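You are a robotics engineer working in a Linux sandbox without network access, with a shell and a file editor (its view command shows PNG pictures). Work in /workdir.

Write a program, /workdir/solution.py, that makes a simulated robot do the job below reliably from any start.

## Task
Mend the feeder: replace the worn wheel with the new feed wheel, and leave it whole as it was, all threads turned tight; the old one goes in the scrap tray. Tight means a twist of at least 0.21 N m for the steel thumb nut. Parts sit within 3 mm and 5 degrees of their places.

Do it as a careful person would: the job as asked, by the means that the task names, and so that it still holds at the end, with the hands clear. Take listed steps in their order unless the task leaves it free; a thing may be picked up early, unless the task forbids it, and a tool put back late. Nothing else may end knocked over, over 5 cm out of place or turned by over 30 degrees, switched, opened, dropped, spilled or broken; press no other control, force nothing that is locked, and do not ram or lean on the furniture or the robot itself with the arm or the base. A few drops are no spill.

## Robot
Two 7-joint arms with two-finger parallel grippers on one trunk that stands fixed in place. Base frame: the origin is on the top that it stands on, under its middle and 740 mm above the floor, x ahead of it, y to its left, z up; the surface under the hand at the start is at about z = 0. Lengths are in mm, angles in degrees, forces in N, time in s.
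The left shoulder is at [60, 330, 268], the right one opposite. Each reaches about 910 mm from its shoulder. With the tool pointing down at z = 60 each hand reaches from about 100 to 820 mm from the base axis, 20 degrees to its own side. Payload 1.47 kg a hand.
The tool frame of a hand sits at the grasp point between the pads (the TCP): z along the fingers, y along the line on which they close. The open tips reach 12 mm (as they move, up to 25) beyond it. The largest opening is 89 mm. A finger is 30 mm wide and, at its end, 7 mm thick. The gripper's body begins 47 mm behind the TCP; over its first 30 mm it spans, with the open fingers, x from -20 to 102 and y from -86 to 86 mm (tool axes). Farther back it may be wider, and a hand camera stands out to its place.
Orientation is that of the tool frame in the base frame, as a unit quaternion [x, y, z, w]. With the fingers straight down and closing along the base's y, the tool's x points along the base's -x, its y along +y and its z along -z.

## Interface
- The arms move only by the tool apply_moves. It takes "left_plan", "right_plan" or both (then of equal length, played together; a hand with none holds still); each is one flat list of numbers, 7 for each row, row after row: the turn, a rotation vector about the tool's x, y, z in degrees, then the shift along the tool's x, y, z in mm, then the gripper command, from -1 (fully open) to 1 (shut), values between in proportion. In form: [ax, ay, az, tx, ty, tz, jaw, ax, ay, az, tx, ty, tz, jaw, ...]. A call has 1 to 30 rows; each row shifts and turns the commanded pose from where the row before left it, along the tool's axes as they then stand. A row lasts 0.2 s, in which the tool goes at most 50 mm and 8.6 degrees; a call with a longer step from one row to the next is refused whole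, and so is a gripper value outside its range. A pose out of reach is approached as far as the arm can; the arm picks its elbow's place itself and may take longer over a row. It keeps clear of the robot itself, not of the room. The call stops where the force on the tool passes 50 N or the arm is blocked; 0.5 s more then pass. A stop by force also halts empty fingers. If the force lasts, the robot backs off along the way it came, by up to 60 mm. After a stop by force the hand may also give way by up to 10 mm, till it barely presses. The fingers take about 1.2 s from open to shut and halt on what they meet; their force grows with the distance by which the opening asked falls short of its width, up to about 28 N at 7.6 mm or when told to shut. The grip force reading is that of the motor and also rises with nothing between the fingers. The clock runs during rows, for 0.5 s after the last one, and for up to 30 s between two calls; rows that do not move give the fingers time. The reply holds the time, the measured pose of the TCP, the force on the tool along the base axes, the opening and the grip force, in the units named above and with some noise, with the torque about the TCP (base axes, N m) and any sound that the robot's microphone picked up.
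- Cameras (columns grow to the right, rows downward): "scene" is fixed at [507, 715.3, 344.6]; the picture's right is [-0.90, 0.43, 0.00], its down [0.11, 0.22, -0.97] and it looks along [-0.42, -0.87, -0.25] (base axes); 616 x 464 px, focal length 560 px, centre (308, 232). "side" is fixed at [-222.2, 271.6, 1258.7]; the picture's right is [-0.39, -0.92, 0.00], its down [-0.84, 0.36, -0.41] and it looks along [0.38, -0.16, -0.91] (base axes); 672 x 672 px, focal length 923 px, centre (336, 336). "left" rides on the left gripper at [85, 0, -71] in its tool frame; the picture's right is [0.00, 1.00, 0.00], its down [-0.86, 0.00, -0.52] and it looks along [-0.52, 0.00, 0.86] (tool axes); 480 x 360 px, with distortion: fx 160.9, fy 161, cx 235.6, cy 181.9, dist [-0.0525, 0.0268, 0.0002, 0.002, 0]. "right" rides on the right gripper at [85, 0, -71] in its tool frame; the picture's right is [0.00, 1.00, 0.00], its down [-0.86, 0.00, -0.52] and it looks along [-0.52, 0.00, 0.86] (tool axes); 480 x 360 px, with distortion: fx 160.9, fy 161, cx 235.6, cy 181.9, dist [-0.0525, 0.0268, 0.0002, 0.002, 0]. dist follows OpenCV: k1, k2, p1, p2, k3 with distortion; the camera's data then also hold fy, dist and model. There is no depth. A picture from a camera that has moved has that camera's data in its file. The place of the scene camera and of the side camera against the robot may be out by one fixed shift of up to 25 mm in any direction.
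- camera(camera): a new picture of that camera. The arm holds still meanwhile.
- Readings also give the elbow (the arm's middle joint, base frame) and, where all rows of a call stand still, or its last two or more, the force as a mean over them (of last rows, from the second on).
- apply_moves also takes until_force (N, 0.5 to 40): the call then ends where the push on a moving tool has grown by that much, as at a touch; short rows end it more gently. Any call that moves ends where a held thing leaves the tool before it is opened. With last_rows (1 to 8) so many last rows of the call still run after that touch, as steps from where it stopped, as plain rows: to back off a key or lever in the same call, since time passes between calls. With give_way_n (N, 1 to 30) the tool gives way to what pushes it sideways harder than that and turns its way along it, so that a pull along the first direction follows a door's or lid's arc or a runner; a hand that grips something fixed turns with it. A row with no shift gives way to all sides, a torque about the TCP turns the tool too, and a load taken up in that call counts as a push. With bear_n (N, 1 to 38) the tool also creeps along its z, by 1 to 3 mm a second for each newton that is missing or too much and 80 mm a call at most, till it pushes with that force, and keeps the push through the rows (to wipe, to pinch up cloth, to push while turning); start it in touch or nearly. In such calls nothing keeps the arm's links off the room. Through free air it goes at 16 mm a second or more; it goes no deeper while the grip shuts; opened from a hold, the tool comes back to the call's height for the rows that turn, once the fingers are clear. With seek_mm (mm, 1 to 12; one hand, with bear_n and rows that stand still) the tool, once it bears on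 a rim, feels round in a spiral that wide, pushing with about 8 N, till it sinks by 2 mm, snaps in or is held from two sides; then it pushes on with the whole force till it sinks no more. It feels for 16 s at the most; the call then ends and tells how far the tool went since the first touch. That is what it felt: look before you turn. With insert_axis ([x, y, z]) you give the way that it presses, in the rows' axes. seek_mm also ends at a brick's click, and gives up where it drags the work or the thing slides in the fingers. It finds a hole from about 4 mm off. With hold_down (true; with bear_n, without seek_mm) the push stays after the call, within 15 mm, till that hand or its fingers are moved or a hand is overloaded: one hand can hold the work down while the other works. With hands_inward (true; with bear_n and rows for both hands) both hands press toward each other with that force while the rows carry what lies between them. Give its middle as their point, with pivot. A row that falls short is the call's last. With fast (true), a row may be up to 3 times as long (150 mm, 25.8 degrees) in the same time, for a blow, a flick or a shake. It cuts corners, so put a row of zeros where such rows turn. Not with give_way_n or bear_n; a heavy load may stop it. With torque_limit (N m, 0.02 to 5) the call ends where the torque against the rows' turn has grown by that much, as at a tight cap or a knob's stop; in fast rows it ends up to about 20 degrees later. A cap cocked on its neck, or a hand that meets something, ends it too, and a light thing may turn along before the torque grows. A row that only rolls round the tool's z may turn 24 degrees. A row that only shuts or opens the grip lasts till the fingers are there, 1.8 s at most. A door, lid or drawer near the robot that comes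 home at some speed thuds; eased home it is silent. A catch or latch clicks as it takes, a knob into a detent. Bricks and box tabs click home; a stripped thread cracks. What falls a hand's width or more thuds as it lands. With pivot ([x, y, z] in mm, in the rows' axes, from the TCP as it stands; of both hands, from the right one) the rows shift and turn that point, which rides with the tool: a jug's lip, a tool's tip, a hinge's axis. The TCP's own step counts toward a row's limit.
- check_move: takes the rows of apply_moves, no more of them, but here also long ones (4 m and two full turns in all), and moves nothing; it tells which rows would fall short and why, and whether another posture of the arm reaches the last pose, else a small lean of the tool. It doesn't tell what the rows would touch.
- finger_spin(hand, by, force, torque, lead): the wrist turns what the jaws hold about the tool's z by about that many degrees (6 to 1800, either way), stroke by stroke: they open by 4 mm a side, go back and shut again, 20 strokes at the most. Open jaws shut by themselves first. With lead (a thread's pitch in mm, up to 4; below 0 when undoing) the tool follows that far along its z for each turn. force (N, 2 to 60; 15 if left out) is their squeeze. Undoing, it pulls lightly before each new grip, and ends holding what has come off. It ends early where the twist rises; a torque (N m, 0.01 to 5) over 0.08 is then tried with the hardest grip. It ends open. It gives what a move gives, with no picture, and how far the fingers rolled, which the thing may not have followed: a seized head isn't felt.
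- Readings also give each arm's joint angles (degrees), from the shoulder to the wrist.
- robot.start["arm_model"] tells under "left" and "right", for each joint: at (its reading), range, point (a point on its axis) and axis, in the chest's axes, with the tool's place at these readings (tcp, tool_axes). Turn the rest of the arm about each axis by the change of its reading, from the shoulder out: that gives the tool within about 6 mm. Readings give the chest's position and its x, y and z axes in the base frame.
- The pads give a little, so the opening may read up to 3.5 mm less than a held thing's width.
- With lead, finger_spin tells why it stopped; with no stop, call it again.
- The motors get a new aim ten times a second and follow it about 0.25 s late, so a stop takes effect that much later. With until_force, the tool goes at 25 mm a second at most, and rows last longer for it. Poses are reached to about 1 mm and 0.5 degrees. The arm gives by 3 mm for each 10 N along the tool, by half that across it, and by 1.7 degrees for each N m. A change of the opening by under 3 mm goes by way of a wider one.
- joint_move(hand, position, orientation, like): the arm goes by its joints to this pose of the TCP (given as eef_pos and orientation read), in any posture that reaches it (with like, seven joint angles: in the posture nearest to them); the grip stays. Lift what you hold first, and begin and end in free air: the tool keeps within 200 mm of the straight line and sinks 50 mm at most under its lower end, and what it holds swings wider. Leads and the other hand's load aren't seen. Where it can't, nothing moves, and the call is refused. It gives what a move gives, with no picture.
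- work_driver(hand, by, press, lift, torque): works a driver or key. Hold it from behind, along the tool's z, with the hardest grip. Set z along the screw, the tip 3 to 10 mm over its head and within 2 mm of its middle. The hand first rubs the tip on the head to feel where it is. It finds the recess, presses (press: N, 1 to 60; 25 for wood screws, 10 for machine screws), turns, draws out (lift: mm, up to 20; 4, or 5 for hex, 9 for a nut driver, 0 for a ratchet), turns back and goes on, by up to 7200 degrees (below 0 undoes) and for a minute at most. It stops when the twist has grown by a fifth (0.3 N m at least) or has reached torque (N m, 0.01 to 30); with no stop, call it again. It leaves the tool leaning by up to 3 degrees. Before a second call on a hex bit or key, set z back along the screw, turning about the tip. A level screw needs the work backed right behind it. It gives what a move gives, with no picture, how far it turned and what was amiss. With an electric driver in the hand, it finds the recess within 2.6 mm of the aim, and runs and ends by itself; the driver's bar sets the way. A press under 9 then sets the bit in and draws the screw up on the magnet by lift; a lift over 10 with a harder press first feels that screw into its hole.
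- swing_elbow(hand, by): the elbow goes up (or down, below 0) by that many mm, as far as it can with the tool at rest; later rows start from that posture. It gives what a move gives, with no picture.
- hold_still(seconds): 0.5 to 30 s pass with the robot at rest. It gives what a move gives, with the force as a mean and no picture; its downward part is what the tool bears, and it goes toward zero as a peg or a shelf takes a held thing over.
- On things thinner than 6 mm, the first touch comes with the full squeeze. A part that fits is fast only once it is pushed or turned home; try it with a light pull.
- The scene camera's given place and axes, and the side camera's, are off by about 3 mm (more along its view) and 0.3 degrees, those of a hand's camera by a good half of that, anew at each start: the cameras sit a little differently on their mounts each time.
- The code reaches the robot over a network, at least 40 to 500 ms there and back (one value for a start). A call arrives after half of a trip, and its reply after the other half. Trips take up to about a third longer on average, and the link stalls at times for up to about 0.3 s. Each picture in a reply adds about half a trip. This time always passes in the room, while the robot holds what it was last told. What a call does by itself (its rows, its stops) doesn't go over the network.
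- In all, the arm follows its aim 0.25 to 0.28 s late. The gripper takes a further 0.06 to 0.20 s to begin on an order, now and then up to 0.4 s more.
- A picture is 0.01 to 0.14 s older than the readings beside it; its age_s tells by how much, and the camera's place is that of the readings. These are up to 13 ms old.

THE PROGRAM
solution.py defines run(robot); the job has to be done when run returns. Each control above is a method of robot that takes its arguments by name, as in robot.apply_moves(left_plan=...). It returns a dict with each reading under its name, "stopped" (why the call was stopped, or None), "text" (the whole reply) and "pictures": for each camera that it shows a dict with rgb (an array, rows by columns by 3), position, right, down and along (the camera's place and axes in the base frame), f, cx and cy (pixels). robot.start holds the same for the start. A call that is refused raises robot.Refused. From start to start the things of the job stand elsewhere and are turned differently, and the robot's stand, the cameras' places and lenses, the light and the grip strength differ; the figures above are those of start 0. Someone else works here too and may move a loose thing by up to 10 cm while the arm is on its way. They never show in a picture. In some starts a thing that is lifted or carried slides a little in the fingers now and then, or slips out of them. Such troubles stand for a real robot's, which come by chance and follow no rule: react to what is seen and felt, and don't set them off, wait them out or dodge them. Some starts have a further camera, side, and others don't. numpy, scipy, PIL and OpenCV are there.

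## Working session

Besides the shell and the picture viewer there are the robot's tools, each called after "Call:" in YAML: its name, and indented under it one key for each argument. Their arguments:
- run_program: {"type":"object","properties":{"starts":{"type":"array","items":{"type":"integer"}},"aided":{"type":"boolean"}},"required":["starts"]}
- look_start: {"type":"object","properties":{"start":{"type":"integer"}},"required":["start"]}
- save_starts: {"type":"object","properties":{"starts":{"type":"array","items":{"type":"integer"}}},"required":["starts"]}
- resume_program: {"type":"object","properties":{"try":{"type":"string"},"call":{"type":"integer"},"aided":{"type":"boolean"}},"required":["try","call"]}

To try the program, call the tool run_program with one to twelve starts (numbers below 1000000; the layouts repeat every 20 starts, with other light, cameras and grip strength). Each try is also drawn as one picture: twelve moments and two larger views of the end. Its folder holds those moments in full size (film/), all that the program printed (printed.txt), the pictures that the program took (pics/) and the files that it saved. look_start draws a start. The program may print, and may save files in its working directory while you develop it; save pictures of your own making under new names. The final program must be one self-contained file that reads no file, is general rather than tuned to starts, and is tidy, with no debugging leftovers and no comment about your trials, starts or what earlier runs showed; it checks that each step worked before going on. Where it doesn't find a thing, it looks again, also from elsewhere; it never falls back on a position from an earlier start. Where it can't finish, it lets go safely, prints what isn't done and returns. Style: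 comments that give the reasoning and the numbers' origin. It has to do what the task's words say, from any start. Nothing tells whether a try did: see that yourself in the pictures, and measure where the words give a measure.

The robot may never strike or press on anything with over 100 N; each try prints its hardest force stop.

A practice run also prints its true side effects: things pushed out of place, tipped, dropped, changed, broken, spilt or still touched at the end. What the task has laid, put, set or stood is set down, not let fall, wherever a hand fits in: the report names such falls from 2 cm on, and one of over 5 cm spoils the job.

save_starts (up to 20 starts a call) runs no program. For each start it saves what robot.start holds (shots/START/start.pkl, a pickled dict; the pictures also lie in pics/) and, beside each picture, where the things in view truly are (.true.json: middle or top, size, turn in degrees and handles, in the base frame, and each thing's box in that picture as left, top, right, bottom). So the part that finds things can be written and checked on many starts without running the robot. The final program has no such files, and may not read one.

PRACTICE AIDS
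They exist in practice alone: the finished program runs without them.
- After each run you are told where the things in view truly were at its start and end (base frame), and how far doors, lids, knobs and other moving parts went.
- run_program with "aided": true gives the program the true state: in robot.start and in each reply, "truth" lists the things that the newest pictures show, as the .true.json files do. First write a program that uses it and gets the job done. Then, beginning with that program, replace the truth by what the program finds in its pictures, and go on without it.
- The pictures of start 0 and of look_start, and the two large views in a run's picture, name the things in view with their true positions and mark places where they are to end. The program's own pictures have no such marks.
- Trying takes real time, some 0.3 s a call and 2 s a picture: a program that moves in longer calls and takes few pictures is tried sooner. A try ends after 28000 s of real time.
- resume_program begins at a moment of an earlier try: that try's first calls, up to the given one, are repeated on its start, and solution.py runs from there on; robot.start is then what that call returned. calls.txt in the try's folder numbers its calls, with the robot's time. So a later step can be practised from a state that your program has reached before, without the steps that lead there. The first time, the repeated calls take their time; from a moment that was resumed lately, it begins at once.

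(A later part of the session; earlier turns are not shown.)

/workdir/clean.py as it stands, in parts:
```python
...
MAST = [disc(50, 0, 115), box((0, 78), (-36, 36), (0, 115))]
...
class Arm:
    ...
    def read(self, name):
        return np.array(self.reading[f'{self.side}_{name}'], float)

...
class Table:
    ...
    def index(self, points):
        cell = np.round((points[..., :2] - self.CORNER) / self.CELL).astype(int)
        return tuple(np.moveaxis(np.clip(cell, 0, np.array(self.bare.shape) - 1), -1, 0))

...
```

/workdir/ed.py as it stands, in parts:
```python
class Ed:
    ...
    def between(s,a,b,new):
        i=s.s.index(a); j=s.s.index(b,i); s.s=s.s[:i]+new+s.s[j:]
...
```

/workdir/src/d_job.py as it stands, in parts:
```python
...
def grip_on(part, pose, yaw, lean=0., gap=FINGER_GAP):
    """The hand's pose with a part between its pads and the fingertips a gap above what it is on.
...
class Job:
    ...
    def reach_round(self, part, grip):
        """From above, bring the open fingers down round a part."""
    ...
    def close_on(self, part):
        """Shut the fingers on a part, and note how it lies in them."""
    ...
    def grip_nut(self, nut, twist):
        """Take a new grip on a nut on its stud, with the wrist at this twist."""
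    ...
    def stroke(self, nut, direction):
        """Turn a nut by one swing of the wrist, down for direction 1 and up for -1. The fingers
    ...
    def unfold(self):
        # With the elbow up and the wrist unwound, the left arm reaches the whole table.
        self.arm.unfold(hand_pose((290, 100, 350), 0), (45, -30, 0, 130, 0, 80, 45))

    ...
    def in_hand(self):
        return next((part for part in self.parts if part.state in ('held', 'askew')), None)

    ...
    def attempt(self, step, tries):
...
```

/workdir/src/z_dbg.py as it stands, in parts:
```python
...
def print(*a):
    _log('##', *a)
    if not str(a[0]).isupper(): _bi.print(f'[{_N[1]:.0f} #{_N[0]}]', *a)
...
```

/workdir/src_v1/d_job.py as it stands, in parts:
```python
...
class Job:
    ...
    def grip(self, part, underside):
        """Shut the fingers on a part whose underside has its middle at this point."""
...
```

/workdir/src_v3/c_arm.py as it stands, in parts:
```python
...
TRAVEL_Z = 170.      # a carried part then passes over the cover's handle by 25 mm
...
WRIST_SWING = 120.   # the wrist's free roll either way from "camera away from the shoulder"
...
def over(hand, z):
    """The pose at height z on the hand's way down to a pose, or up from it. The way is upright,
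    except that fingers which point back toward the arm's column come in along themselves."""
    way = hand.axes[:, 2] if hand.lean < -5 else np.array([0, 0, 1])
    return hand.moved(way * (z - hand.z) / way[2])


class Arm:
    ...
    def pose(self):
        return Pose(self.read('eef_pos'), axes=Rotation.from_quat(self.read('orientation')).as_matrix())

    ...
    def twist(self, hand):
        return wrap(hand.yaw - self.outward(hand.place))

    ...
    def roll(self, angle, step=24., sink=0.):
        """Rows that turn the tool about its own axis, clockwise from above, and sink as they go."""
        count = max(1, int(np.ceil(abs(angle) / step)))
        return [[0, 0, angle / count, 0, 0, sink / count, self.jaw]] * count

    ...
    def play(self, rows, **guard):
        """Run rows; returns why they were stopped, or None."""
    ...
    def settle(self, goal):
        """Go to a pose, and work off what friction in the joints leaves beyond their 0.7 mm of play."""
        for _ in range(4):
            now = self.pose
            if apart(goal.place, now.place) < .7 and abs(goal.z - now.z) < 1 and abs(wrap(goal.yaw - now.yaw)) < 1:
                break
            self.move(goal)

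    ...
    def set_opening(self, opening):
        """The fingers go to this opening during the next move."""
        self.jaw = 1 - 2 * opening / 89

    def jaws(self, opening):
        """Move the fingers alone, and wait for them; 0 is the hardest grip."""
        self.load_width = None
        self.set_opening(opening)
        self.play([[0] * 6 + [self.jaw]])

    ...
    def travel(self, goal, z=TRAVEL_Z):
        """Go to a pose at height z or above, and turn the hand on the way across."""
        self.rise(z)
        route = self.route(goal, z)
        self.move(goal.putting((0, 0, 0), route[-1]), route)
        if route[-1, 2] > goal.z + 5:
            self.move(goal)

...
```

```bash
cd /workdir; cat > z1.py <<'E'
import glob,re,ast,numpy as np
rows=[]
for f in sorted(glob.glob('runs/0[12]*/log.txt')):
    L=open(f).read().split('\n'); pend=False; feeder=None; drop=''
    for l in L:
        if ' PIC ' in l and '[(' in l:
            try: T=ast.literal_eval(l[l.index('[('):])
            except Exception: continue
            if feeder is None:
                c=[t for t in T if t[0]==' cover' and t[3]>90]
                if c: feeder=np.array(c[0][1:3])
        if l.startswith('## DROP'): drop='inj'
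        if 'slipped in the fingers' in l: pend=True
        m=re.match(r'## LOCATE (.*?) \[(.*?)\] (-?\d+) \S+ (\S+)',l)
        if pend and m and float(m[4])>.4 and feeder is not None:
            p=np.array(m[2].split(),float); rows.append((f[5:-8],m[1][-6:],p,p[:2]-feeder,int(m[3]),drop)); pend=False; drop=''
        if pend and ('nowhere' in l): rows.append((f[5:-8],l[15:40],None,None,None,drop)); pend=False; drop=''
for kind in 'mb nut','collar',' wheel','cover':
    R=[r for r in rows if r[1]==kind]; print(kind,len(R))
    print('; '.join('%s%s %d,%d,%d t%d f(%d,%d)%s%s'%(r[0][1:3],r[0][9:],*r[2],r[4],*r[3],' COL' if np.hypot(*(r[2][:2]-(60,330)))<130 else '',' MAST' if np.hypot(*(r[2][:2]-(20,0)))<120 else '') for r in R))
print([r[:2] for r in rows if r[2] is None])
E
python3 z1.py
```

```text
Traceback (most recent call last):
  File "/workdir/z1.py", line 16, in <module>
    p=np.array(m[2].split(),float); rows.append((f[5:-8],m[1][-6:],p,p[:2]-feeder,int(m[3]),drop)); pend=False; drop=''
ValueError: could not convert string to float: '58.]'
```

```bash
cd /workdir; sed -i 's/LOCATE (.\*?) \\\[(.\*?)\\\]/LOCATE ([a-z ]*?) \\[([-0-9. ]*)\\]/' z1.py; sed -i 's/ (-?\\d+) \\S+ (\\S+)/ (-?\\d+) \\S+ ([0-9.]+)$/' z1.py; grep -n 're.match' z1.py; python3 z1.py
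```

```text
14:        m=re.match(r'## LOCATE ([a-z ]*?) \[([-0-9. ]*)\] (-?\d+) \S+ ([0-9.]+)$',l)
mb nut 21
2560 319,134,9 t90 f(126,4); 2563 189,-45,5 t180 f(46,-175); 2563 190,-94,11 t0 f(47,-224); 2571 54,101,5 t180 f(-288,21) MAST; 2571 185,179,11 t0 f(-157,99); 2571 226,-28,11 t0 f(-116,-108); 2573 132,-23,11 t0 f(-60,-153) MAST; 2573 262,177,26 t101 f(69,47); 2574 306,416,11 t0 f(13,186); 2576 98,265,11 t0 f(-244,85) COL; 2576 -37,64,5 t180 f(-380,-115) MAST; 2577 371,256,12 t90 f(28,126); 2577 485,102,13 t50 f(142,-27); 2680 176,199,102 t180 f(-16,69); 2691 94,400,5 t180 f(-248,320) COL; 27100 202,-56,11 t0 f(9,-186); 27100 106,255,12 t90 f(-86,125) COL; 27101 159,72,12 t90 f(-133,-107); 27104 251,319,5 t180 f(-41,189); 27104 465,296,13 t50 f(172,166); 27111 248,-40,13 t50 f(-94,-120)
collar 10
2563 258,288,9 t90 f(115,158); 2574 242,182,51 t0 f(-50,-47); 2576 319,180,74 t0 f(-23,0); 2577 454,255,8 t0 f(111,125); 2680 172,114,75 t90 f(-20,-15); 2694 376,612,-2 t69 f(83,382); 2696 319,180,74 t0 f(-23,0); 2696 216,156,8 t0 f(-126,-23); 2697 330,90,52 t90 f(-12,-39); 2697 395,2,9 t90 f(52,-127)
 wheel 20
2563 245,56,16 t22 f(102,-73); 2571 220,-113,24 t90 f(-122,-193); 2571 465,225,15 t19 f(122,145); 2571 489,257,15 t19 f(146,177); 2571 491,264,9 t0 f(148,184); 2574 359,56,9 t0 f(66,-173); 2576 315,12,9 t0 f(-27,-167); 2576 211,32,24 t90 f(-131,-147); 2577 320,130,72 t178 f(-22,0); 2680 170,129,57 t0 f(-22,0); 2680 211,92,75 t0 f(18,-37); 2691 139,-71,9 t0 f(-203,-151); 2693 67,165,9 t0 f(-125,35); 2694 322,169,64 t155 f(29,-60); 2694 389,56,9 t0 f(96,-173); 2696 202,66,9 t0 f(-140,-113); 2697 228,117,9 t0 f(-114,-12); 27103 183,-45,9 t0 f(40,-175); 27106 199,-42,9 t0 f(-43,-222); 27108 320,79,57 t0 f(-22,0)
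cover 13
2563 142,130,85 t0 f(0,0); 2563 327,442,2 t0 f(184,312); 2571 343,79,85 t0 f(0,0); 2576 349,410,2 t0 f(6,230); 2680 200,134,94 t10 f(7,4); 2680 257,447,2 t0 f(64,317); 2686 270,374,23 t1 f(27,194); 2691 448,222,6 t6 f(105,142); 2693 240,367,2 t0 f(47,237); 2696 376,341,2 t0 f(33,161); 27102 227,461,2 t0 f(34,331); 27102 227,457,2 t0 f(34,327); 27108 397,353,2 t0 f(54,273)
[('022_start68', ' worn wheel is nowhere to'), ('026_start93', ' first thumb nut is nowhe')]
```

```bash
cd /workdir; cp -r src src_v4; cat > e43.py <<'E'
from ed import Ed
with Ed('c_arm.py') as e:
    e('''    def outward(self, place):''','''    @property
    def tangled(self):
        """Whether the elbow has sunk to one side or the wrist has flipped, as after a leaning grip."""
        joints = self.read('joint angles')
        return abs(joints[2]) > 60 or abs(joints[4]) > 90 or joints[5] < 10

    def outward(self, place):''')
    e('''        # A joint move swings the camera round and may sink by 50 mm, so the hand first goes up
        # and is drawn in, away from the wall.
''','''        # A joint move swings the camera round and may sink by 50 mm, so the hand first goes up
        # and is drawn in, away from the wall. For that the wrist must not be at its end.
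        wrist = self.read('joint angles')[6]
        if abs(wrist) > 150:
            self.play(self.roll(wrist - np.clip(wrist, -130, 130)))
''')
with Ed('d_job.py') as e:
    e('''                return
            next_step[part.state](part)''','''                return
            if self.arm.tangled and not self.in_hand():
                self.unfold()
            next_step[part.state](part)''')
    e.between('''        grip = grip_on(nut, nut.pose, arm.outward(nut.pose.place) + twist)''','''    def count_turns''','''        grip = grip_on(nut, nut.pose, arm.outward(nut.pose.place))
        if np.linalg.norm(arm.pose.place - grip.place) > 8:
            arm.set_opening(nut.opening)
            arm.travel(over(grip, TRAVEL_Z))
            self.reach_round(nut, grip)
        arm.jaws(nut.width + 8)
        # Close by its column the wrist may not get all the way round, which only shortens the stroke.
        arm.play(arm.roll(arm.twist(arm.pose) - twist))
        arm.settle(grip_on(nut, nut.pose, arm.pose.yaw))
        self.close_on(nut)

''')
    e('''        arm, swing = self.arm, 2 * WRIST_SWING * direction
        self.grip_nut(nut, swing / 2)
''','''        arm = self.arm
        self.grip_nut(nut, WRIST_SWING * direction)
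        start = arm.twist(arm.pose)
        swing = start + WRIST_SWING * direction
''')
    e('''(arm.twist(arm.pose) - swing / 2) / 360)''','''(arm.twist(arm.pose) - start) / 360)''')
    e('''        yaw = arm.outward(stud) + WRIST_SWING
''','''        yaw = arm.outward(stud) + 180 - WRIST_SWING   # with half a turn ahead
''')
    e('''            arm.play(arm.roll(2 * WRIST_SWING), bear_n=3)''','''            arm.play(arm.roll(180), bear_n=3)''')
    e('''THREAD_TURNS - 2 * WRIST_SWING / 360)''','''THREAD_TURNS - .5)''')
    e('''            arm.play(arm.roll(-2 * WRIST_SWING))
''','''            arm.play(arm.roll(-180))
''')
    e("job.attempt(step, 6)","job.attempt(step, 10)")
E
python3 e43.py && ./mk.sh
```

```text
1634 solution.py
```

Call:
run_program:
  starts: [112,113,114,115,116,117,118,119,120,123,122,126]
  aided: true

```text
start 112: the program ran to its end; ended at 762 s after 472 calls; force stops 0; side effects: none; picture: runs/029_start112/film.png
truly, at the start (base frame, mm): feeder cover middle [243.0, 180.0, 98.0], turned -90.0 degrees; feed wheel middle [236.0, -18.0, 9.0], turned 19.0 degrees; pinch roller middle [273.0, 180.0, 57.0], turned -90.0 degrees; steel thumb nut middle [212.0, 252.0, 97.0], turned -90.0 degrees; steel thumb nut middle [212.0, 108.0, 97.0], turned -90.0 degrees; worn wheel middle [220.0, 180.0, 57.0], turned -90.0 degrees; scrap tray top [253.0, -194.0, 4.0], turned -68.0 degrees; leaflet middle [562.0, 158.0, 133.0], turned -89.0 degrees; scrap tray middle [253.0, -194.0, 14.0], turned -68.0 degrees
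truly, at the end (base frame, mm): feeder cover middle [242.0, 179.0, 97.0], turned -90.0 degrees; feed wheel middle [220.0, 180.0, 57.0], turned 90.0 degrees; pinch roller middle [273.0, 180.0, 57.0], turned -90.0 degrees; steel thumb nut middle [212.0, 252.0, 97.0], turned 54.0 degrees; steel thumb nut middle [212.0, 108.0, 97.0], turned 52.0 degrees; worn wheel middle [257.0, -190.0, 13.0], turned 142.0 degrees; scrap tray top [253.0, -194.0, 4.0], turned -68.0 degrees; leaflet middle [562.0, 158.0, 133.0], turned -89.0 degrees
[762 #472] The feeder is mended.

start 113: the program ran to its end; ended at 1253 s after 770 calls; force stops 0; side effects: none; picture: runs/029_start113/film.png
truly, at the start (base frame, mm): feeder cover middle [193.0, 130.0, 98.0], turned -90.0 degrees; feed wheel middle [58.0, 237.0, 9.0], turned -20.0 degrees; pinch roller middle [223.0, 130.0, 57.0], turned -90.0 degrees; steel thumb nut middle [162.0, 202.0, 97.0], turned -90.0 degrees; steel thumb nut middle [162.0, 58.0, 97.0], turned -90.0 degrees; worn wheel middle [170.0, 130.0, 57.0], turned -90.0 degrees; scrap tray top [110.0, -185.0, 4.0], turned -55.0 degrees; leaflet middle [425.0, 129.0, 133.0], turned -94.0 degrees
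truly, at the end (base frame, mm): feeder cover middle [192.0, 130.0, 97.0], turned -90.0 degrees; feed wheel middle [170.0, 130.0, 57.0], turned 90.0 degrees; pinch roller middle [223.0, 130.0, 57.0], turned -90.0 degrees; steel thumb nut middle [162.0, 202.0, 97.0], turned 48.0 degrees; steel thumb nut middle [162.0, 58.0, 97.0], turned 42.0 degrees; worn wheel middle [110.0, -185.0, 13.0], turned -85.0 degrees; scrap tray top [110.0, -185.0, 4.0], turned -55.0 degrees; leaflet middle [425.0, 129.0, 133.0], turned -94.0 degrees; scrap tray middle [110.0, -185.0, 14.0], turned -55.0 degrees
[476 #287] Trouble: the feed wheel has shifted in the fingers.
[544 #327] Trouble: the feed wheel has shifted in the fingers.
[602 #362] Trouble: the feed wheel has shifted in the fingers.
[662 #398] Trouble: the part slipped in the fingers.
[1253 #770] The feeder is mended.

start 114: the program ran to its end; ended at 1734 s after 1078 calls; force stops 0; side effects: none; picture: runs/029_start114/film.png
truly, at the start (base frame, mm): feeder cover middle [293.0, 230.0, 98.0], turned -90.0 degrees; feed wheel middle [395.0, 3.0, 9.0], turned -62.0 degrees; pinch roller middle [323.0, 230.0, 57.0], turned -90.0 degrees; steel thumb nut middle [262.0, 302.0, 97.0], turned -90.0 degrees; steel thumb nut middle [262.0, 158.0, 97.0], turned -90.0 degrees; worn wheel middle [270.0, 230.0, 57.0], turned -90.0 degrees; scrap tray top [250.0, -53.0, 4.0], turned -97.0 degrees; leaflet middle [531.0, 273.0, 133.0], turned -88.0 degrees; scrap tray middle [250.0, -53.0, 14.0], turned -97.0 degrees
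truly, at the end (base frame, mm): feeder cover middle [293.0, 230.0, 97.0], turned -90.0 degrees; feed wheel middle [270.0, 230.0, 57.0], turned -26.0 degrees; pinch roller middle [323.0, 230.0, 57.0], turned -90.0 degrees; steel thumb nut middle [262.0, 302.0, 97.0], turned 45.0 degrees; steel thumb nut middle [262.0, 158.0, 97.0], turned 118.0 degrees; worn wheel middle [254.0, -49.0, 13.0], turned -96.0 degrees; scrap tray top [251.0, -54.0, 4.0], turned -97.0 degrees; leaflet middle [531.0, 273.0, 133.0], turned -88.0 degrees; scrap tray middle [251.0, -54.0, 14.0], turned -97.0 degrees
[556 #329] Trouble: the part slipped in the fingers.
[631 #370] Trouble: the left arm did not get to [137. 146. 170.]: stopped in row 9 (left hand): the arm was blocked (forearm on something outside); the commanded pose is now the measured one.
[957 #572] Trouble: the first thumb nut cannot be got to lie as it has to.
[991 #589] Trouble: the left arm did not get to [136. 146.  60.]: it fell short.
[1308 #788] Trouble: the first thumb nut cannot be got to lie as it has to.
[1734 #1078] The feeder is mended.

start 115: the program ran to its end; ended at 860 s after 554 calls; force stops 0; side effects: none; picture: runs/029_start115/film.png
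truly, at the start (base frame, mm): feeder cover middle [293.0, 130.0, 98.0], turned -90.0 degrees; feed wheel middle [324.0, -79.0, 9.0], turned -161.0 degrees; pinch roller middle [323.0, 130.0, 57.0], turned -90.0 degrees; steel thumb nut middle [262.0, 202.0, 97.0], turned -90.0 degrees; steel thumb nut middle [262.0, 58.0, 97.0], turned -90.0 degrees; worn wheel middle [270.0, 130.0, 57.0], turned -90.0 degrees; scrap tray top [189.0, -177.0, 4.0], turned 35.0 degrees; leaflet middle [519.0, 61.0, 133.0], turned -105.0 degrees; scrap tray middle [189.0, -177.0, 14.0], turned 35.0 degrees
truly, at the end (base frame, mm): feeder cover middle [293.0, 130.0, 97.0], turned -90.0 degrees; feed wheel middle [270.0, 130.0, 57.0], turned -87.0 degrees; pinch roller middle [323.0, 130.0, 57.0], turned -90.0 degrees; steel thumb nut middle [262.0, 202.0, 97.0], turned 51.0 degrees; steel thumb nut middle [262.0, 58.0, 97.0], turned -180.0 degrees; worn wheel middle [190.0, -180.0, 13.0], turned -178.0 degrees; scrap tray top [189.0, -178.0, 4.0], turned 35.0 degrees; leaflet middle [519.0, 61.0, 133.0], turned -105.0 degrees; scrap tray middle [189.0, -178.0, 14.0], turned 35.0 degrees
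[428 #263] Trouble: the part slipped in the fingers.
[469 #292] Trouble: the part slipped in the fingers.
[860 #554] The feeder is mended.

start 116: the program ran to its end; ended at 766 s after 512 calls; force stops 0; side effects: none; picture: runs/029_start116/film.png
truly, at the start (base frame, mm): feeder cover middle [343.0, 180.0, 98.0], turned -90.0 degrees; feed wheel middle [190.0, 53.0, 9.0], turned 98.0 degrees; steel thumb nut middle [312.0, 252.0, 97.0], turned -90.0 degrees; steel thumb nut middle [312.0, 108.0, 97.0], turned -90.0 degrees; worn wheel middle [320.0, 180.0, 57.0], turned -90.0 degrees; scrap tray top [296.0, -136.0, 4.0], turned -95.0 degrees; scrap tray middle [296.0, -136.0, 14.0], turned -95.0 degrees; leaflet middle [583.0, 133.0, 133.0], turned -91.0 degrees
truly, at the end (base frame, mm): feeder cover middle [343.0, 180.0, 98.0], turned -90.0 degrees; feed wheel middle [319.0, 180.0, 57.0], turned 150.0 degrees; pinch roller middle [373.0, 180.0, 57.0], turned -90.0 degrees; steel thumb nut middle [312.0, 252.0, 97.0], turned 54.0 degrees; steel thumb nut middle [312.0, 108.0, 97.0], turned 32.0 degrees; worn wheel middle [296.0, -131.0, 13.0], turned -125.0 degrees; scrap tray top [296.0, -136.0, 4.0], turned -95.0 degrees; leaflet middle [583.0, 133.0, 133.0], turned -91.0 degrees; scrap tray middle [296.0, -136.0, 14.0], turned -95.0 degrees
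[766 #512] The feeder is mended.

start 117: the program ran to its end; ended at 815 s after 498 calls; force stops 0; side effects: none; picture: runs/029_start117/film.png
truly, at the start (base frame, mm): feeder cover middle [343.0, 130.0, 98.0], turned -90.0 degrees; feed wheel middle [173.0, 125.0, 9.0], turned -156.0 degrees; pinch roller middle [373.0, 130.0, 57.0], turned -90.0 degrees; steel thumb nut middle [312.0, 202.0, 97.0], turned -90.0 degrees; steel thumb nut middle [312.0, 58.0, 97.0], turned -90.0 degrees; worn wheel middle [320.0, 130.0, 57.0], turned -90.0 degrees; scrap tray top [148.0, -72.0, 4.0], turned -163.0 degrees; leaflet middle [613.0, 191.0, 133.0], turned -98.0 degrees; scrap tray middle [148.0, -72.0, 14.0], turned -163.0 degrees
truly, at the end (base frame, mm): feeder cover middle [344.0, 130.0, 98.0], turned -90.0 degrees; feed wheel middle [320.0, 130.0, 57.0], turned -90.0 degrees; pinch roller middle [373.0, 130.0, 57.0], turned -90.0 degrees; steel thumb nut middle [312.0, 202.0, 97.0], turned 72.0 degrees; steel thumb nut middle [312.0, 58.0, 97.0], turned 36.0 degrees; worn wheel middle [147.0, -74.0, 13.0], turned -163.0 degrees; scrap tray top [148.0, -72.0, 4.0], turned -163.0 degrees; leaflet middle [613.0, 191.0, 133.0], turned -98.0 degrees; scrap tray middle [148.0, -72.0, 14.0], turned -163.0 degrees
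[814 #498] The feeder is mended.

start 118: the program ran to its end; ended at 788 s after 515 calls; force stops 0; side effects: none; picture: runs/029_start118/film.png
truly, at the start (base frame, mm): feeder cover middle [343.0, 180.0, 98.0], turned -90.0 degrees; feed wheel middle [326.0, 12.0, 9.0], turned 127.0 degrees; steel thumb nut middle [312.0, 252.0, 97.0], turned -90.0 degrees; steel thumb nut middle [312.0, 108.0, 97.0], turned -90.0 degrees; worn wheel middle [320.0, 180.0, 57.0], turned -90.0 degrees; scrap tray top [218.0, -173.0, 4.0], turned -113.0 degrees; leaflet middle [576.0, 100.0, 133.0], turned -108.0 degrees; scrap tray middle [218.0, -173.0, 14.0], turned -113.0 degrees
truly, at the end (base frame, mm): feeder cover middle [343.0, 179.0, 97.0], turned -90.0 degrees; feed wheel middle [320.0, 180.0, 57.0], turned -149.0 degrees; pinch roller middle [373.0, 180.0, 57.0], turned -90.0 degrees; steel thumb nut middle [312.0, 252.0, 97.0], turned 1.0 degrees; steel thumb nut middle [312.0, 108.0, 97.0], turned 54.0 degrees; worn wheel middle [231.0, -177.0, 13.0], turned -113.0 degrees; scrap tray top [218.0, -173.0, 4.0], turned -113.0 degrees; leaflet middle [576.0, 100.0, 133.0], turned -108.0 degrees
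[788 #515] The feeder is mended.

start 119: the program ran to its end; ended at 876 s after 516 calls; force stops 0; side effects: none; picture: runs/029_start119/film.png
truly, at the start (base frame, mm): feeder cover middle [243.0, 180.0, 98.0], turned -90.0 degrees; feed wheel middle [162.0, -11.0, 9.0], turned 81.0 degrees; pinch roller middle [273.0, 180.0, 57.0], turned -90.0 degrees; steel thumb nut middle [212.0, 252.0, 97.0], turned -90.0 degrees; steel thumb nut middle [212.0, 108.0, 97.0], turned -90.0 degrees; worn wheel middle [220.0, 180.0, 57.0], turned -90.0 degrees; scrap tray top [263.0, -133.0, 4.0], turned -101.0 degrees; leaflet middle [493.0, 49.0, 133.0], turned -104.0 degrees; scrap tray middle [263.0, -133.0, 14.0], turned -101.0 degrees
truly, at the end (base frame, mm): feeder cover middle [243.0, 180.0, 98.0], turned -90.0 degrees; feed wheel middle [220.0, 180.0, 57.0], turned 89.0 degrees; pinch roller middle [273.0, 180.0, 57.0], turned -90.0 degrees; steel thumb nut middle [212.0, 252.0, 97.0], turned -172.0 degrees; steel thumb nut middle [212.0, 108.0, 97.0], turned 41.0 degrees; worn wheel middle [263.0, -134.0, 13.0], turned -101.0 degrees; scrap tray top [262.0, -133.0, 4.0], turned -101.0 degrees; leaflet middle [493.0, 49.0, 133.0], turned -104.0 degrees; scrap tray middle [262.0, -133.0, 14.0], turned -101.0 degrees
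[875 #516] The feeder is mended.

start 120: the program ran to its end; ended at 764 s after 509 calls; force stops 0; side effects: none; picture: runs/029_start120/film.png
truly, at the start (base frame, mm): feeder cover middle [193.0, 130.0, 98.0], turned -90.0 degrees; feed wheel middle [303.0, 8.0, 9.0], turned -126.0 degrees; pinch roller middle [223.0, 130.0, 57.0], turned -90.0 degrees; steel thumb nut middle [162.0, 202.0, 97.0], turned -90.0 degrees; steel thumb nut middle [162.0, 58.0, 97.0], turned -90.0 degrees; worn wheel middle [170.0, 130.0, 57.0], turned -90.0 degrees; scrap tray top [258.0, -168.0, 4.0], turned -69.0 degrees; leaflet middle [493.0, 121.0, 133.0], turned -86.0 degrees; scrap tray middle [258.0, -168.0, 14.0], turned -69.0 degrees
truly, at the end (base frame, mm): feeder cover middle [193.0, 129.0, 97.0], turned -90.0 degrees; feed wheel middle [170.0, 130.0, 57.0], turned -91.0 degrees; pinch roller middle [223.0, 130.0, 57.0], turned -90.0 degrees; steel thumb nut middle [162.0, 202.0, 97.0], turned -85.0 degrees; steel thumb nut middle [162.0, 58.0, 97.0], turned -2.0 degrees; worn wheel middle [256.0, -169.0, 13.0], turned -95.0 degrees; scrap tray top [258.0, -169.0, 4.0], turned -69.0 degrees; leaflet middle [493.0, 121.0, 133.0], turned -86.0 degrees; scrap tray middle [258.0, -169.0, 14.0], turned -69.0 degrees
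[764 #509] The feeder is mended.

start 123: the program ran to its end; ended at 789 s after 514 calls; force stops 0; side effects: none; picture: runs/029_start123/film.png
truly, at the start (base frame, mm): feeder cover middle [143.0, 130.0, 98.0], turned -90.0 degrees; feed wheel middle [136.0, -68.0, 9.0], turned 161.0 degrees; steel thumb nut middle [112.0, 202.0, 97.0], turned -90.0 degrees; steel thumb nut middle [112.0, 58.0, 97.0], turned -90.0 degrees; worn wheel middle [120.0, 130.0, 57.0], turned -90.0 degrees; scrap tray top [178.0, -239.0, 4.0], turned -87.0 degrees; scrap tray middle [178.0, -239.0, 14.0], turned -87.0 degrees
truly, at the end (base frame, mm): feeder cover middle [143.0, 130.0, 98.0], turned -90.0 degrees; feed wheel middle [120.0, 130.0, 57.0], turned -151.0 degrees; pinch roller middle [173.0, 130.0, 57.0], turned -90.0 degrees; steel thumb nut middle [112.0, 202.0, 97.0], turned -13.0 degrees; steel thumb nut middle [112.0, 58.0, 97.0], turned 175.0 degrees; worn wheel middle [178.0, -239.0, 13.0], turned -117.0 degrees; scrap tray top [178.0, -240.0, 4.0], turned -87.0 degrees; leaflet middle [432.0, 118.0, 133.0], turned -95.0 degrees
[788 #514] The feeder is mended.

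start 122: the program ran to its end; ended at 962 s after 559 calls; force stops 0; side effects: none; picture: runs/029_start122/film.png
truly, at the start (base frame, mm): feeder cover middle [193.0, 130.0, 98.0], turned -90.0 degrees; feed wheel middle [151.0, -26.0, 9.0], turned 170.0 degrees; pinch roller middle [223.0, 130.0, 57.0], turned -90.0 degrees; steel thumb nut middle [162.0, 202.0, 97.0], turned -90.0 degrees; steel thumb nut middle [162.0, 58.0, 97.0], turned -90.0 degrees; worn wheel middle [170.0, 130.0, 57.0], turned -90.0 degrees; scrap tray top [97.0, -155.0, 4.0], turned 8.0 degrees; leaflet middle [456.0, 86.0, 133.0], turned -74.0 degrees
truly, at the end (base frame, mm): feeder cover middle [193.0, 129.0, 98.0], turned -90.0 degrees; feed wheel middle [170.0, 130.0, 57.0], turned -151.0 degrees; pinch roller middle [223.0, 130.0, 57.0], turned -90.0 degrees; steel thumb nut middle [162.0, 202.0, 97.0], turned 15.0 degrees; steel thumb nut middle [162.0, 58.0, 97.0], turned 42.0 degrees; worn wheel middle [98.0, -159.0, 13.0], turned -172.0 degrees; scrap tray top [97.0, -156.0, 4.0], turned 8.0 degrees; leaflet middle [456.0, 86.0, 133.0], turned -74.0 degrees; scrap tray middle [97.0, -156.0, 14.0], turned 8.0 degrees
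[962 #559] The feeder is mended.

start 126: the program ran to its end; ended at 964 s after 679 calls; force stops 0; side effects: none; picture: runs/029_start126/film.png
truly, at the start (base frame, mm): feeder cover middle [243.0, 180.0, 98.0], turned -90.0 degrees; feed wheel middle [77.0, 218.0, 9.0], turned -60.0 degrees; pinch roller middle [273.0, 180.0, 57.0], turned -90.0 degrees; steel thumb nut middle [212.0, 252.0, 97.0], turned -90.0 degrees; steel thumb nut middle [212.0, 108.0, 97.0], turned -90.0 degrees; worn wheel middle [220.0, 180.0, 57.0], turned -90.0 degrees; scrap tray top [180.0, -135.0, 4.0], turned -47.0 degrees; leaflet middle [524.0, 127.0, 133.0], turned -91.0 degrees; scrap tray middle [180.0, -135.0, 14.0], turned -47.0 degrees
truly, at the end (base frame, mm): feeder cover middle [243.0, 180.0, 98.0], turned -90.0 degrees; feed wheel middle [220.0, 180.0, 57.0], turned 29.0 degrees; pinch roller middle [273.0, 180.0, 57.0], turned -90.0 degrees; steel thumb nut middle [212.0, 252.0, 97.0], turned 39.0 degrees; steel thumb nut middle [212.0, 108.0, 97.0], turned 52.0 degrees; worn wheel middle [179.0, -138.0, 13.0], turned 164.0 degrees; scrap tray top [180.0, -135.0, 4.0], turned -47.0 degrees; leaflet middle [524.0, 127.0, 133.0], turned -91.0 degrees; scrap tray middle [180.0, -135.0, 14.0], turned -47.0 degrees
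[400 #363] Trouble: the fingers have no room at the feed wheel.
[964 #679] The feeder is mended.
```

```bash
cd /workdir; cat > lg.sh <<'E'
#!/bin/bash
# lg.sh run from to
awk -v a=$2 -v b=$3 '{ if ($1+0>0) n=$1+0; if (n>=a && n<=b) print }' runs/$1/log.txt | sed -E 's/the force on the tool changed.*/touch/; s/; the commanded pose.*//; s/^([0-9]+ (\[[0-9.]+\] )?)([a-z_]+>)*([a-z_]+>[a-z_]+>[a-z_]+)/\1\4/; s/\{.stopped in.*//; s/np.float64//g; s/ Tz [-0-9.]+//; s/ g [-0-9.]+//; s/.left hand out of reach, approached as far as the arm can.: //' | cut -c1-${4:-200}
E
grep -E '##' runs/029_start114/log.txt | grep -vE 'TWISTS|SEARCH' | cut -c1-200; ./lg.sh 029_start114 358 376 250
```

```text
## CHECK feed wheel [ 0.26  0.5  -0.46] 0.0 0.79
## CHECK collar [ 0.06 -0.1   4.38] 0.0 0.56
## CHECK cover [-0.13  0.75 -0.7 ] 1.1 0.76
## Trouble: the part slipped in the fingers.
## LOCATE first thumb nut [175.84  50.57   5.  ] 180 -139 0.67
## LOCATE first thumb nut [175.3   50.91   5.  ] 180 -80 0.73
## Trouble: the left arm did not get to [137. 146. 170.]: stopped in row 9 (left hand): the arm was blocked (forearm on something outside); the commanded pose is now the measured one.
## LOCATE first thumb nut [221.61  63.47   5.  ] 180 91 0.73
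## LOCATE first thumb nut [217.36  62.42   5.  ] 180 100 0.75
## LOCATE first thumb nut [221.79  63.52   5.  ] 180 -35 0.73
## LOCATE first thumb nut [230.41  64.98   5.  ] 180 -114 0.75
## LOCATE first thumb nut [221.2   64.14   5.  ] 180 -42 0.76
## LOCATE first thumb nut [222.37  62.27   5.  ] 180 -84 0.75
## LOCATE first thumb nut [356.13  52.3    5.  ] 180 145 0.78
## Trouble: the first thumb nut cannot be got to lie as it has to.
## Trouble: the left arm did not get to [136. 146.  60.]: it fell short.
## LOCATE first thumb nut [219.66  62.68   5.  ] 180 -42 0.76
## LOCATE first thumb nut [221.93  64.56   5.  ] 180 -13 0.76
## LOCATE first thumb nut [164.94 138.05   5.  ] 180 153 0.76
## LOCATE first thumb nut [354.32  53.55   5.  ] 180 -175 0.76
## LOCATE first thumb nut [236.6   62.28   5.  ] 180 51 0.76
## LOCATE first thumb nut [219.73  61.38   5.  ] 180 -9 0.76
## LOCATE first thumb nut [336.09  67.45  12.8 ] 90 132 0.66
## Trouble: the first thumb nut cannot be got to lie as it has to.
## LOCATE first thumb nut [336.44  66.89  13.02] 50 139 0.62
## LOCATE first thumb nut [333.17  68.36  11.  ] 0 0 0.76
## TURNS 0.35891982184409504
## CHECK first thumb nut [-0.05  0.08 -0.9 ] 0.0 0.96
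## TURNS 0.3977581169417512
## CHECK second thumb nut [-0.14  0.16 -1.4 ] 0.0 0.94
## The feeder is mended.
359 [602.8] views_round>travel>move [206.0, 77.4, 173.5] h50.1 tl [-0.3 -0.1] F [-0.5, 0.6, 0.2] w 88.4 J 59,-32,1,156,1,57,109  
360 locate>views_round>look PIC 33 [(' cover', 293, 230, 97, -89, 1), (' wheel', 270, 230, 57, -26, 0), ('mb nut', 261, 441, 8, 52, 0), ('mb nut', 175, 50, 8, -132, 180), (' wheel', 254, -49, 13, -96, 0), ('p tray', 251, -54, 14, -97, 0)]
## SEARCH 0.76 169 [((0.42), 0, 0), ((0.5), 50, -1), ((0.4), 90, -1), ((0.73), 180, 0)]
## LOCATE first thumb nut [175.3   50.91   5.  ] 180 -80 0.73
362 [614.9] rescue>travel>move [174.5, 50.2, 172.9] h-67.8 tl [0.4 0.3] F [-0.7, -0.2, -0.1] w 42.4 J 86,-31,-17,154,-11,57,9  
363 [616.2] reach_round>settle>move [174.9, 51.2, 47.7] h-67.7 tl [-0.2  0.3] F [-0.5, 0.0, -1.6] w 42.4 J 89,-10,-23,163,-8,27,6  
364 [618.2] take>reach_round>feel [175.8, 50.6, 27.7] h-67.7 tl [-0.1  0.1] F [-0.1, -0.7, 0.3] w 42.4 J 90,-5,-23,163,-5,22,3  
365 [619.6] take>close_on>jaws [175.8, 50.8, 27.5] h-67.7 tl [-0.1  0.1] F [-0.2, -0.4, -0.6] w 26.0 J 90,-5,-23,163,-5,22,3  
366 [626.2] rescue>take>feel [177.6, 51.0, 144.1] h-67.7 tl [-0.1  0.1] F [0.0, 0.4, -0.8] w 26.0 J 86,-28,-19,157,-12,51,9  
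367 [626.9] rescue>take>feel [177.2, 51.2, 147.5] h-67.7 tl [-0.1  0.1] F [-0.8, -0.5, -1.3] w 26.0 J 86,-28,-19,156,-11,52,9  
369 [627.9] travel>rise>move [177.3, 51.7, 170.4] h-67.7 tl [-0.1  0.1] F [-0.2, 0.2, -0.1] w 26.0 J 86,-31,-18,154,-11,56,9  
370 [630.7] carry_to>travel>move [148.5, 120.3, 169.4] h-32.0 tl [ 31.9 -20.4] F [0.1, -0.3, -0.9] w 26.0 J 168,-115,-39,182,-80,138,112 STOP row 9 (left hand): the arm was blocked (forearm on something outside)
## Trouble: the left arm did not get to [137. 146. 170.]: stopped in row 9 (left hand): the arm was blocked (forearm on something outside)
371 [631.5] recover>jaws [148.6, 120.4, 169.3] h-32.0 tl [ 31.9 -20.4] F [0.5, -0.1, -0.3] w 26.0 J 168,-115,-39,182,-80,138,112  
372 [633.1] recover>unfold>unfold [149.7, 119.7, 351.8] h-32.1 tl [ 31.8 -20.3] F [0.1, -1.1, -0.3] w 26.0 J 152,-78,-11,152,-54,117,98  
373 [633.9] recover>unfold>unfold [148.5, 117.8, 351.3] h-32.0 tl [ 31.9 -20.4] F [0.0, 0.1, -0.5] w 26.0 J 152,-78,-12,152,-54,117,98  
374 [636.8] recover>unfold>unfold [290.1, 99.8, 350.0] h-0.1 tl [-0.  -0.2] F [-0.3, -0.7, 0.0] w 26.0 J 43,-30,1,124,1,85,44  
375 carry_over>choose>reaches CHK : row 7 (row 7: the arm would meet the robot's body; short by 85.0 mm and 0.0 degree
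```

```bash
cd /workdir; ./lg.sh 029_start114 376 830 250 | grep -E 'close_on>jaws|set_down>jaws|LOCATE|Trouble' | cut -c1-170; ./lg.sh 029_start114 376 830 250 | grep -c CHK; grep -E 'PIC 33 ' runs/029_start114/log.txt | cut -c1-400
```

```text
382 [651.8] park>set_down>jaws [195.9, 70.0, 25.3] h-14.7 tl [ 47.1 -12.3] F [0.6, 0.3, 1.0] w 42.1 J 90,8,7,166,-94,58,172  
## LOCATE first thumb nut [221.61  63.47   5.  ] 180 91 0.73
400 [679.2] take>close_on>jaws [221.9, 63.6, 27.1] h-73.9 tl [ 0.3 -0. ] F [0.3, 0.5, -0.6] w 27.5 J 139,-29,-90,157,-56,36,25  
410 [698.0] park>set_down>jaws [195.7, 70.2, 25.9] h-14.9 tl [ 46.9 -12.5] F [0.6, -0.2, 0.5] w 41.5 J 87,8,10,166,-94,58,172  
## LOCATE first thumb nut [217.36  62.42   5.  ] 180 100 0.75
429 [726.0] take>close_on>jaws [217.3, 62.6, 27.7] h250.2 tl [0. 0.] F [-0.1, -0.3, 0.4] w 27.3 J 140,-43,-91,156,-67,48,-4  
438 [745.5] park>set_down>jaws [197.2, 70.7, 25.9] h-14.8 tl [ 47.1 -12.4] F [-0.5, 0.8, 0.4] w 42.3 J 99,8,-2,166,-94,57,172  
## LOCATE first thumb nut [221.79  63.52   5.  ] 180 -35 0.73
457 [772.3] take>close_on>jaws [221.4, 64.0, 27.4] h-34.4 tl [-0.3  0.2] F [0.4, 1.1, 0.0] w 28.1 J 138,-20,-87,158,-43,30,55  
467 [790.8] park>set_down>jaws [194.3, 69.4, 26.1] h-14.6 tl [ 46.8 -12.2] F [-0.5, 0.3, 1.0] w 42.0 J 96,7,2,166,-93,57,172  
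## LOCATE first thumb nut [230.41  64.98   5.  ] 180 -114 0.75
487 [820.5] take>close_on>jaws [230.2, 64.6, 28.1] h246.1 tl [-0.1 -0.1] F [0.1, -1.0, -0.6] w 27.0 J 139,-52,-91,154,-72,55,-7  
496 [839.8] park>set_down>jaws [195.2, 70.5, 26.1] h-15.0 tl [ 46.9 -12.5] F [-1.0, 0.2, -0.1] w 42.1 J 132,9,-35,166,-92,52,172  
## LOCATE first thumb nut [221.2   64.14   5.  ] 180 -42 0.76
512 [863.0] take>close_on>jaws [221.5, 63.9, 27.4] h3.4 tl [-0.2 -0. ] F [-0.5, -0.9, 0.8] w 27.9 J 139,-35,-91,156,-61,41,105  
522 [880.9] park>set_down>jaws [197.8, 69.7, 26.9] h-14.4 tl [ 47.  -12.1] F [0.4, -0.3, -0.1] w 41.9 J 120,8,-24,166,-92,54,172  
## LOCATE first thumb nut [222.37  62.27   5.  ] 180 -84 0.75
544 [913.2] take>close_on>jaws [222.7, 62.5, 27.7] h215.9 tl [0.1 0.1] F [0.0, -0.6, 1.2] w 27.6 J 140,-76,-90,153,-83,78,-31  
555 [935.0] park>set_down>jaws [336.3, 35.7, 26.1] h45.9 tl [33.7 34.9] F [0.6, 0.2, 0.6] w 42.1 J 118,45,-49,126,-22,54,134  
## LOCATE first thumb nut [356.13  52.3    5.  ] 180 145 0.78
## Trouble: the first thumb nut cannot be got to lie as it has to.
584 [978.8] take>close_on>jaws [356.3, 51.8, 28.5] h-43.1 tl [-0.1  0.4] F [-0.7, -0.8, 0.7] w 26.1 J 46,11,-3,142,0,27,-0  
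## Trouble: the left arm did not get to [136. 146.  60.]: it fell short.
602 [1009.1] park>set_down>jaws [193.5, 68.6, 26.3] h-14.7 tl [ 47.  -12.2] F [-0.5, 0.1, -0.8] w 42.3 J 151,12,-52,165,-89,48,172  
## LOCATE first thumb nut [219.66  62.68   5.  ] 180 -42 0.76
619 [1034.4] take>close_on>jaws [219.2, 62.6, 27.0] h-72.6 tl [-0.1 -0.2] F [-0.3, 0.0, -0.2] w 27.6 J 140,-73,-90,154,-82,75,40  
629 [1053.3] park>set_down>jaws [198.2, 70.0, 26.1] h-14.8 tl [ 46.9 -12.4] F [0.3, -0.1, -0.9] w 42.1 J 143,11,-45,166,-92,50,172  
## LOCATE first thumb nut [221.93  64.56   5.  ] 180 -13 0.76
646 [1079.3] take>close_on>jaws [221.8, 64.0, 28.0] h-43.2 tl [ 0.1 -0. ] F [0.4, -0.8, -0.4] w 27.6 J 139,-62,-90,154,-77,64,68  
654 [1097.2] park>set_down>jaws [135.0, 145.1, 27.3] h-18.3 tl [ 46. -15.] F [-0.4, 0.3, 1.6] w 41.9 J 175,1,-52,176,-73,58,175  
## LOCATE first thumb nut [164.94 138.05   5.  ] 180 153 0.76
673 [1123.0] take>close_on>jaws [165.4, 138.0, 27.0] h182.5 tl [0.2 0.1] F [0.1, -0.6, -0.4] w 27.7 J 121,-94,-89,172,-90,94,-64  
686 [1147.2] park>set_down>jaws [336.0, 36.8, 26.1] h45.9 tl [33.9 34.7] F [-0.1, -0.9, -0.2] w 41.7 J 95,34,-25,124,-41,63,149  
## LOCATE first thumb nut [354.32  53.55   5.  ] 180 -175 0.76
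706 [1180.5] take>close_on>jaws [354.3, 53.5, 27.4] h-69.6 tl [0.3 0.1] F [-0.8, -0.1, 1.2] w 27.4 J 146,-42,-106,138,-61,48,16  
716 [1199.2] park>set_down>jaws [196.7, 69.6, 26.1] h-14.6 tl [ 46.9 -12.2] F [0.7, 1.1, 0.4] w 41.8 J 92,8,4,166,-94,58,172  
## LOCATE first thumb nut [236.6   62.28   5.  ] 180 51 0.76
736 [1227.5] take>close_on>jaws [236.3, 62.2, 27.8] h-83.4 tl [0.1 0.2] F [0.4, -0.6, 0.9] w 27.3 J 140,-36,-93,154,-61,43,17  
745 [1245.8] park>set_down>jaws [197.4, 68.5, 25.9] h-14.6 tl [ 46.9 -12.2] F [0.1, -0.2, -0.1] w 41.7 J 88,8,8,165,-94,58,172  
## LOCATE first thumb nut [219.73  61.38   5.  ] 180 -9 0.76
767 [1274.6] take>close_on>jaws [207.9, 66.3, 28.6] h-23.6 tl [ 44.4 -19.4] F [-0.6, 0.5, -0.1] w 27.1 J 94,4,-3,170,-109,55,173  
775 [1293.6] park>set_down>jaws [350.5, 50.4, 29.4] h-44.0 tl [-20.7  20. ] F [-0.3, -0.3, -0.2] w 42.0 J 88,41,-49,111,28,75,-22  
## LOCATE first thumb nut [336.09  67.45  12.8 ] 90 132 0.66
## Trouble: the first thumb nut cannot be got to lie as it has to.
800 [1332.0] take>close_on>jaws [333.4, 70.8, 28.6] h-47.8 tl [  9.8 -10.7] F [-0.3, -1.0, 0.1] w 25.7 J 56,4,-9,160,21,2,-21  
809 [1350.5] park>set_down>jaws [341.7, 60.3, 29.2] h-44.0 tl [-20.6  19.8] F [-0.1, 0.3, 1.1] w 41.8 J 56,27,-13,116,6,67,-5  
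## LOCATE first thumb nut [336.44  66.89  13.02] 50 139 0.62
27
360 screw_on>start_thread>fetch>locate>views_round>look PIC 33 [(' cover', 293, 230, 97, -89, 1), (' wheel', 270, 230, 57, -26, 0), ('mb nut', 261, 441, 8, 52, 0), ('mb nut', 175, 50, 8, -132, 180), (' wheel', 254, -49, 13, -96, 0), ('p tray', 251, -54, 14, -97, 0)]
```

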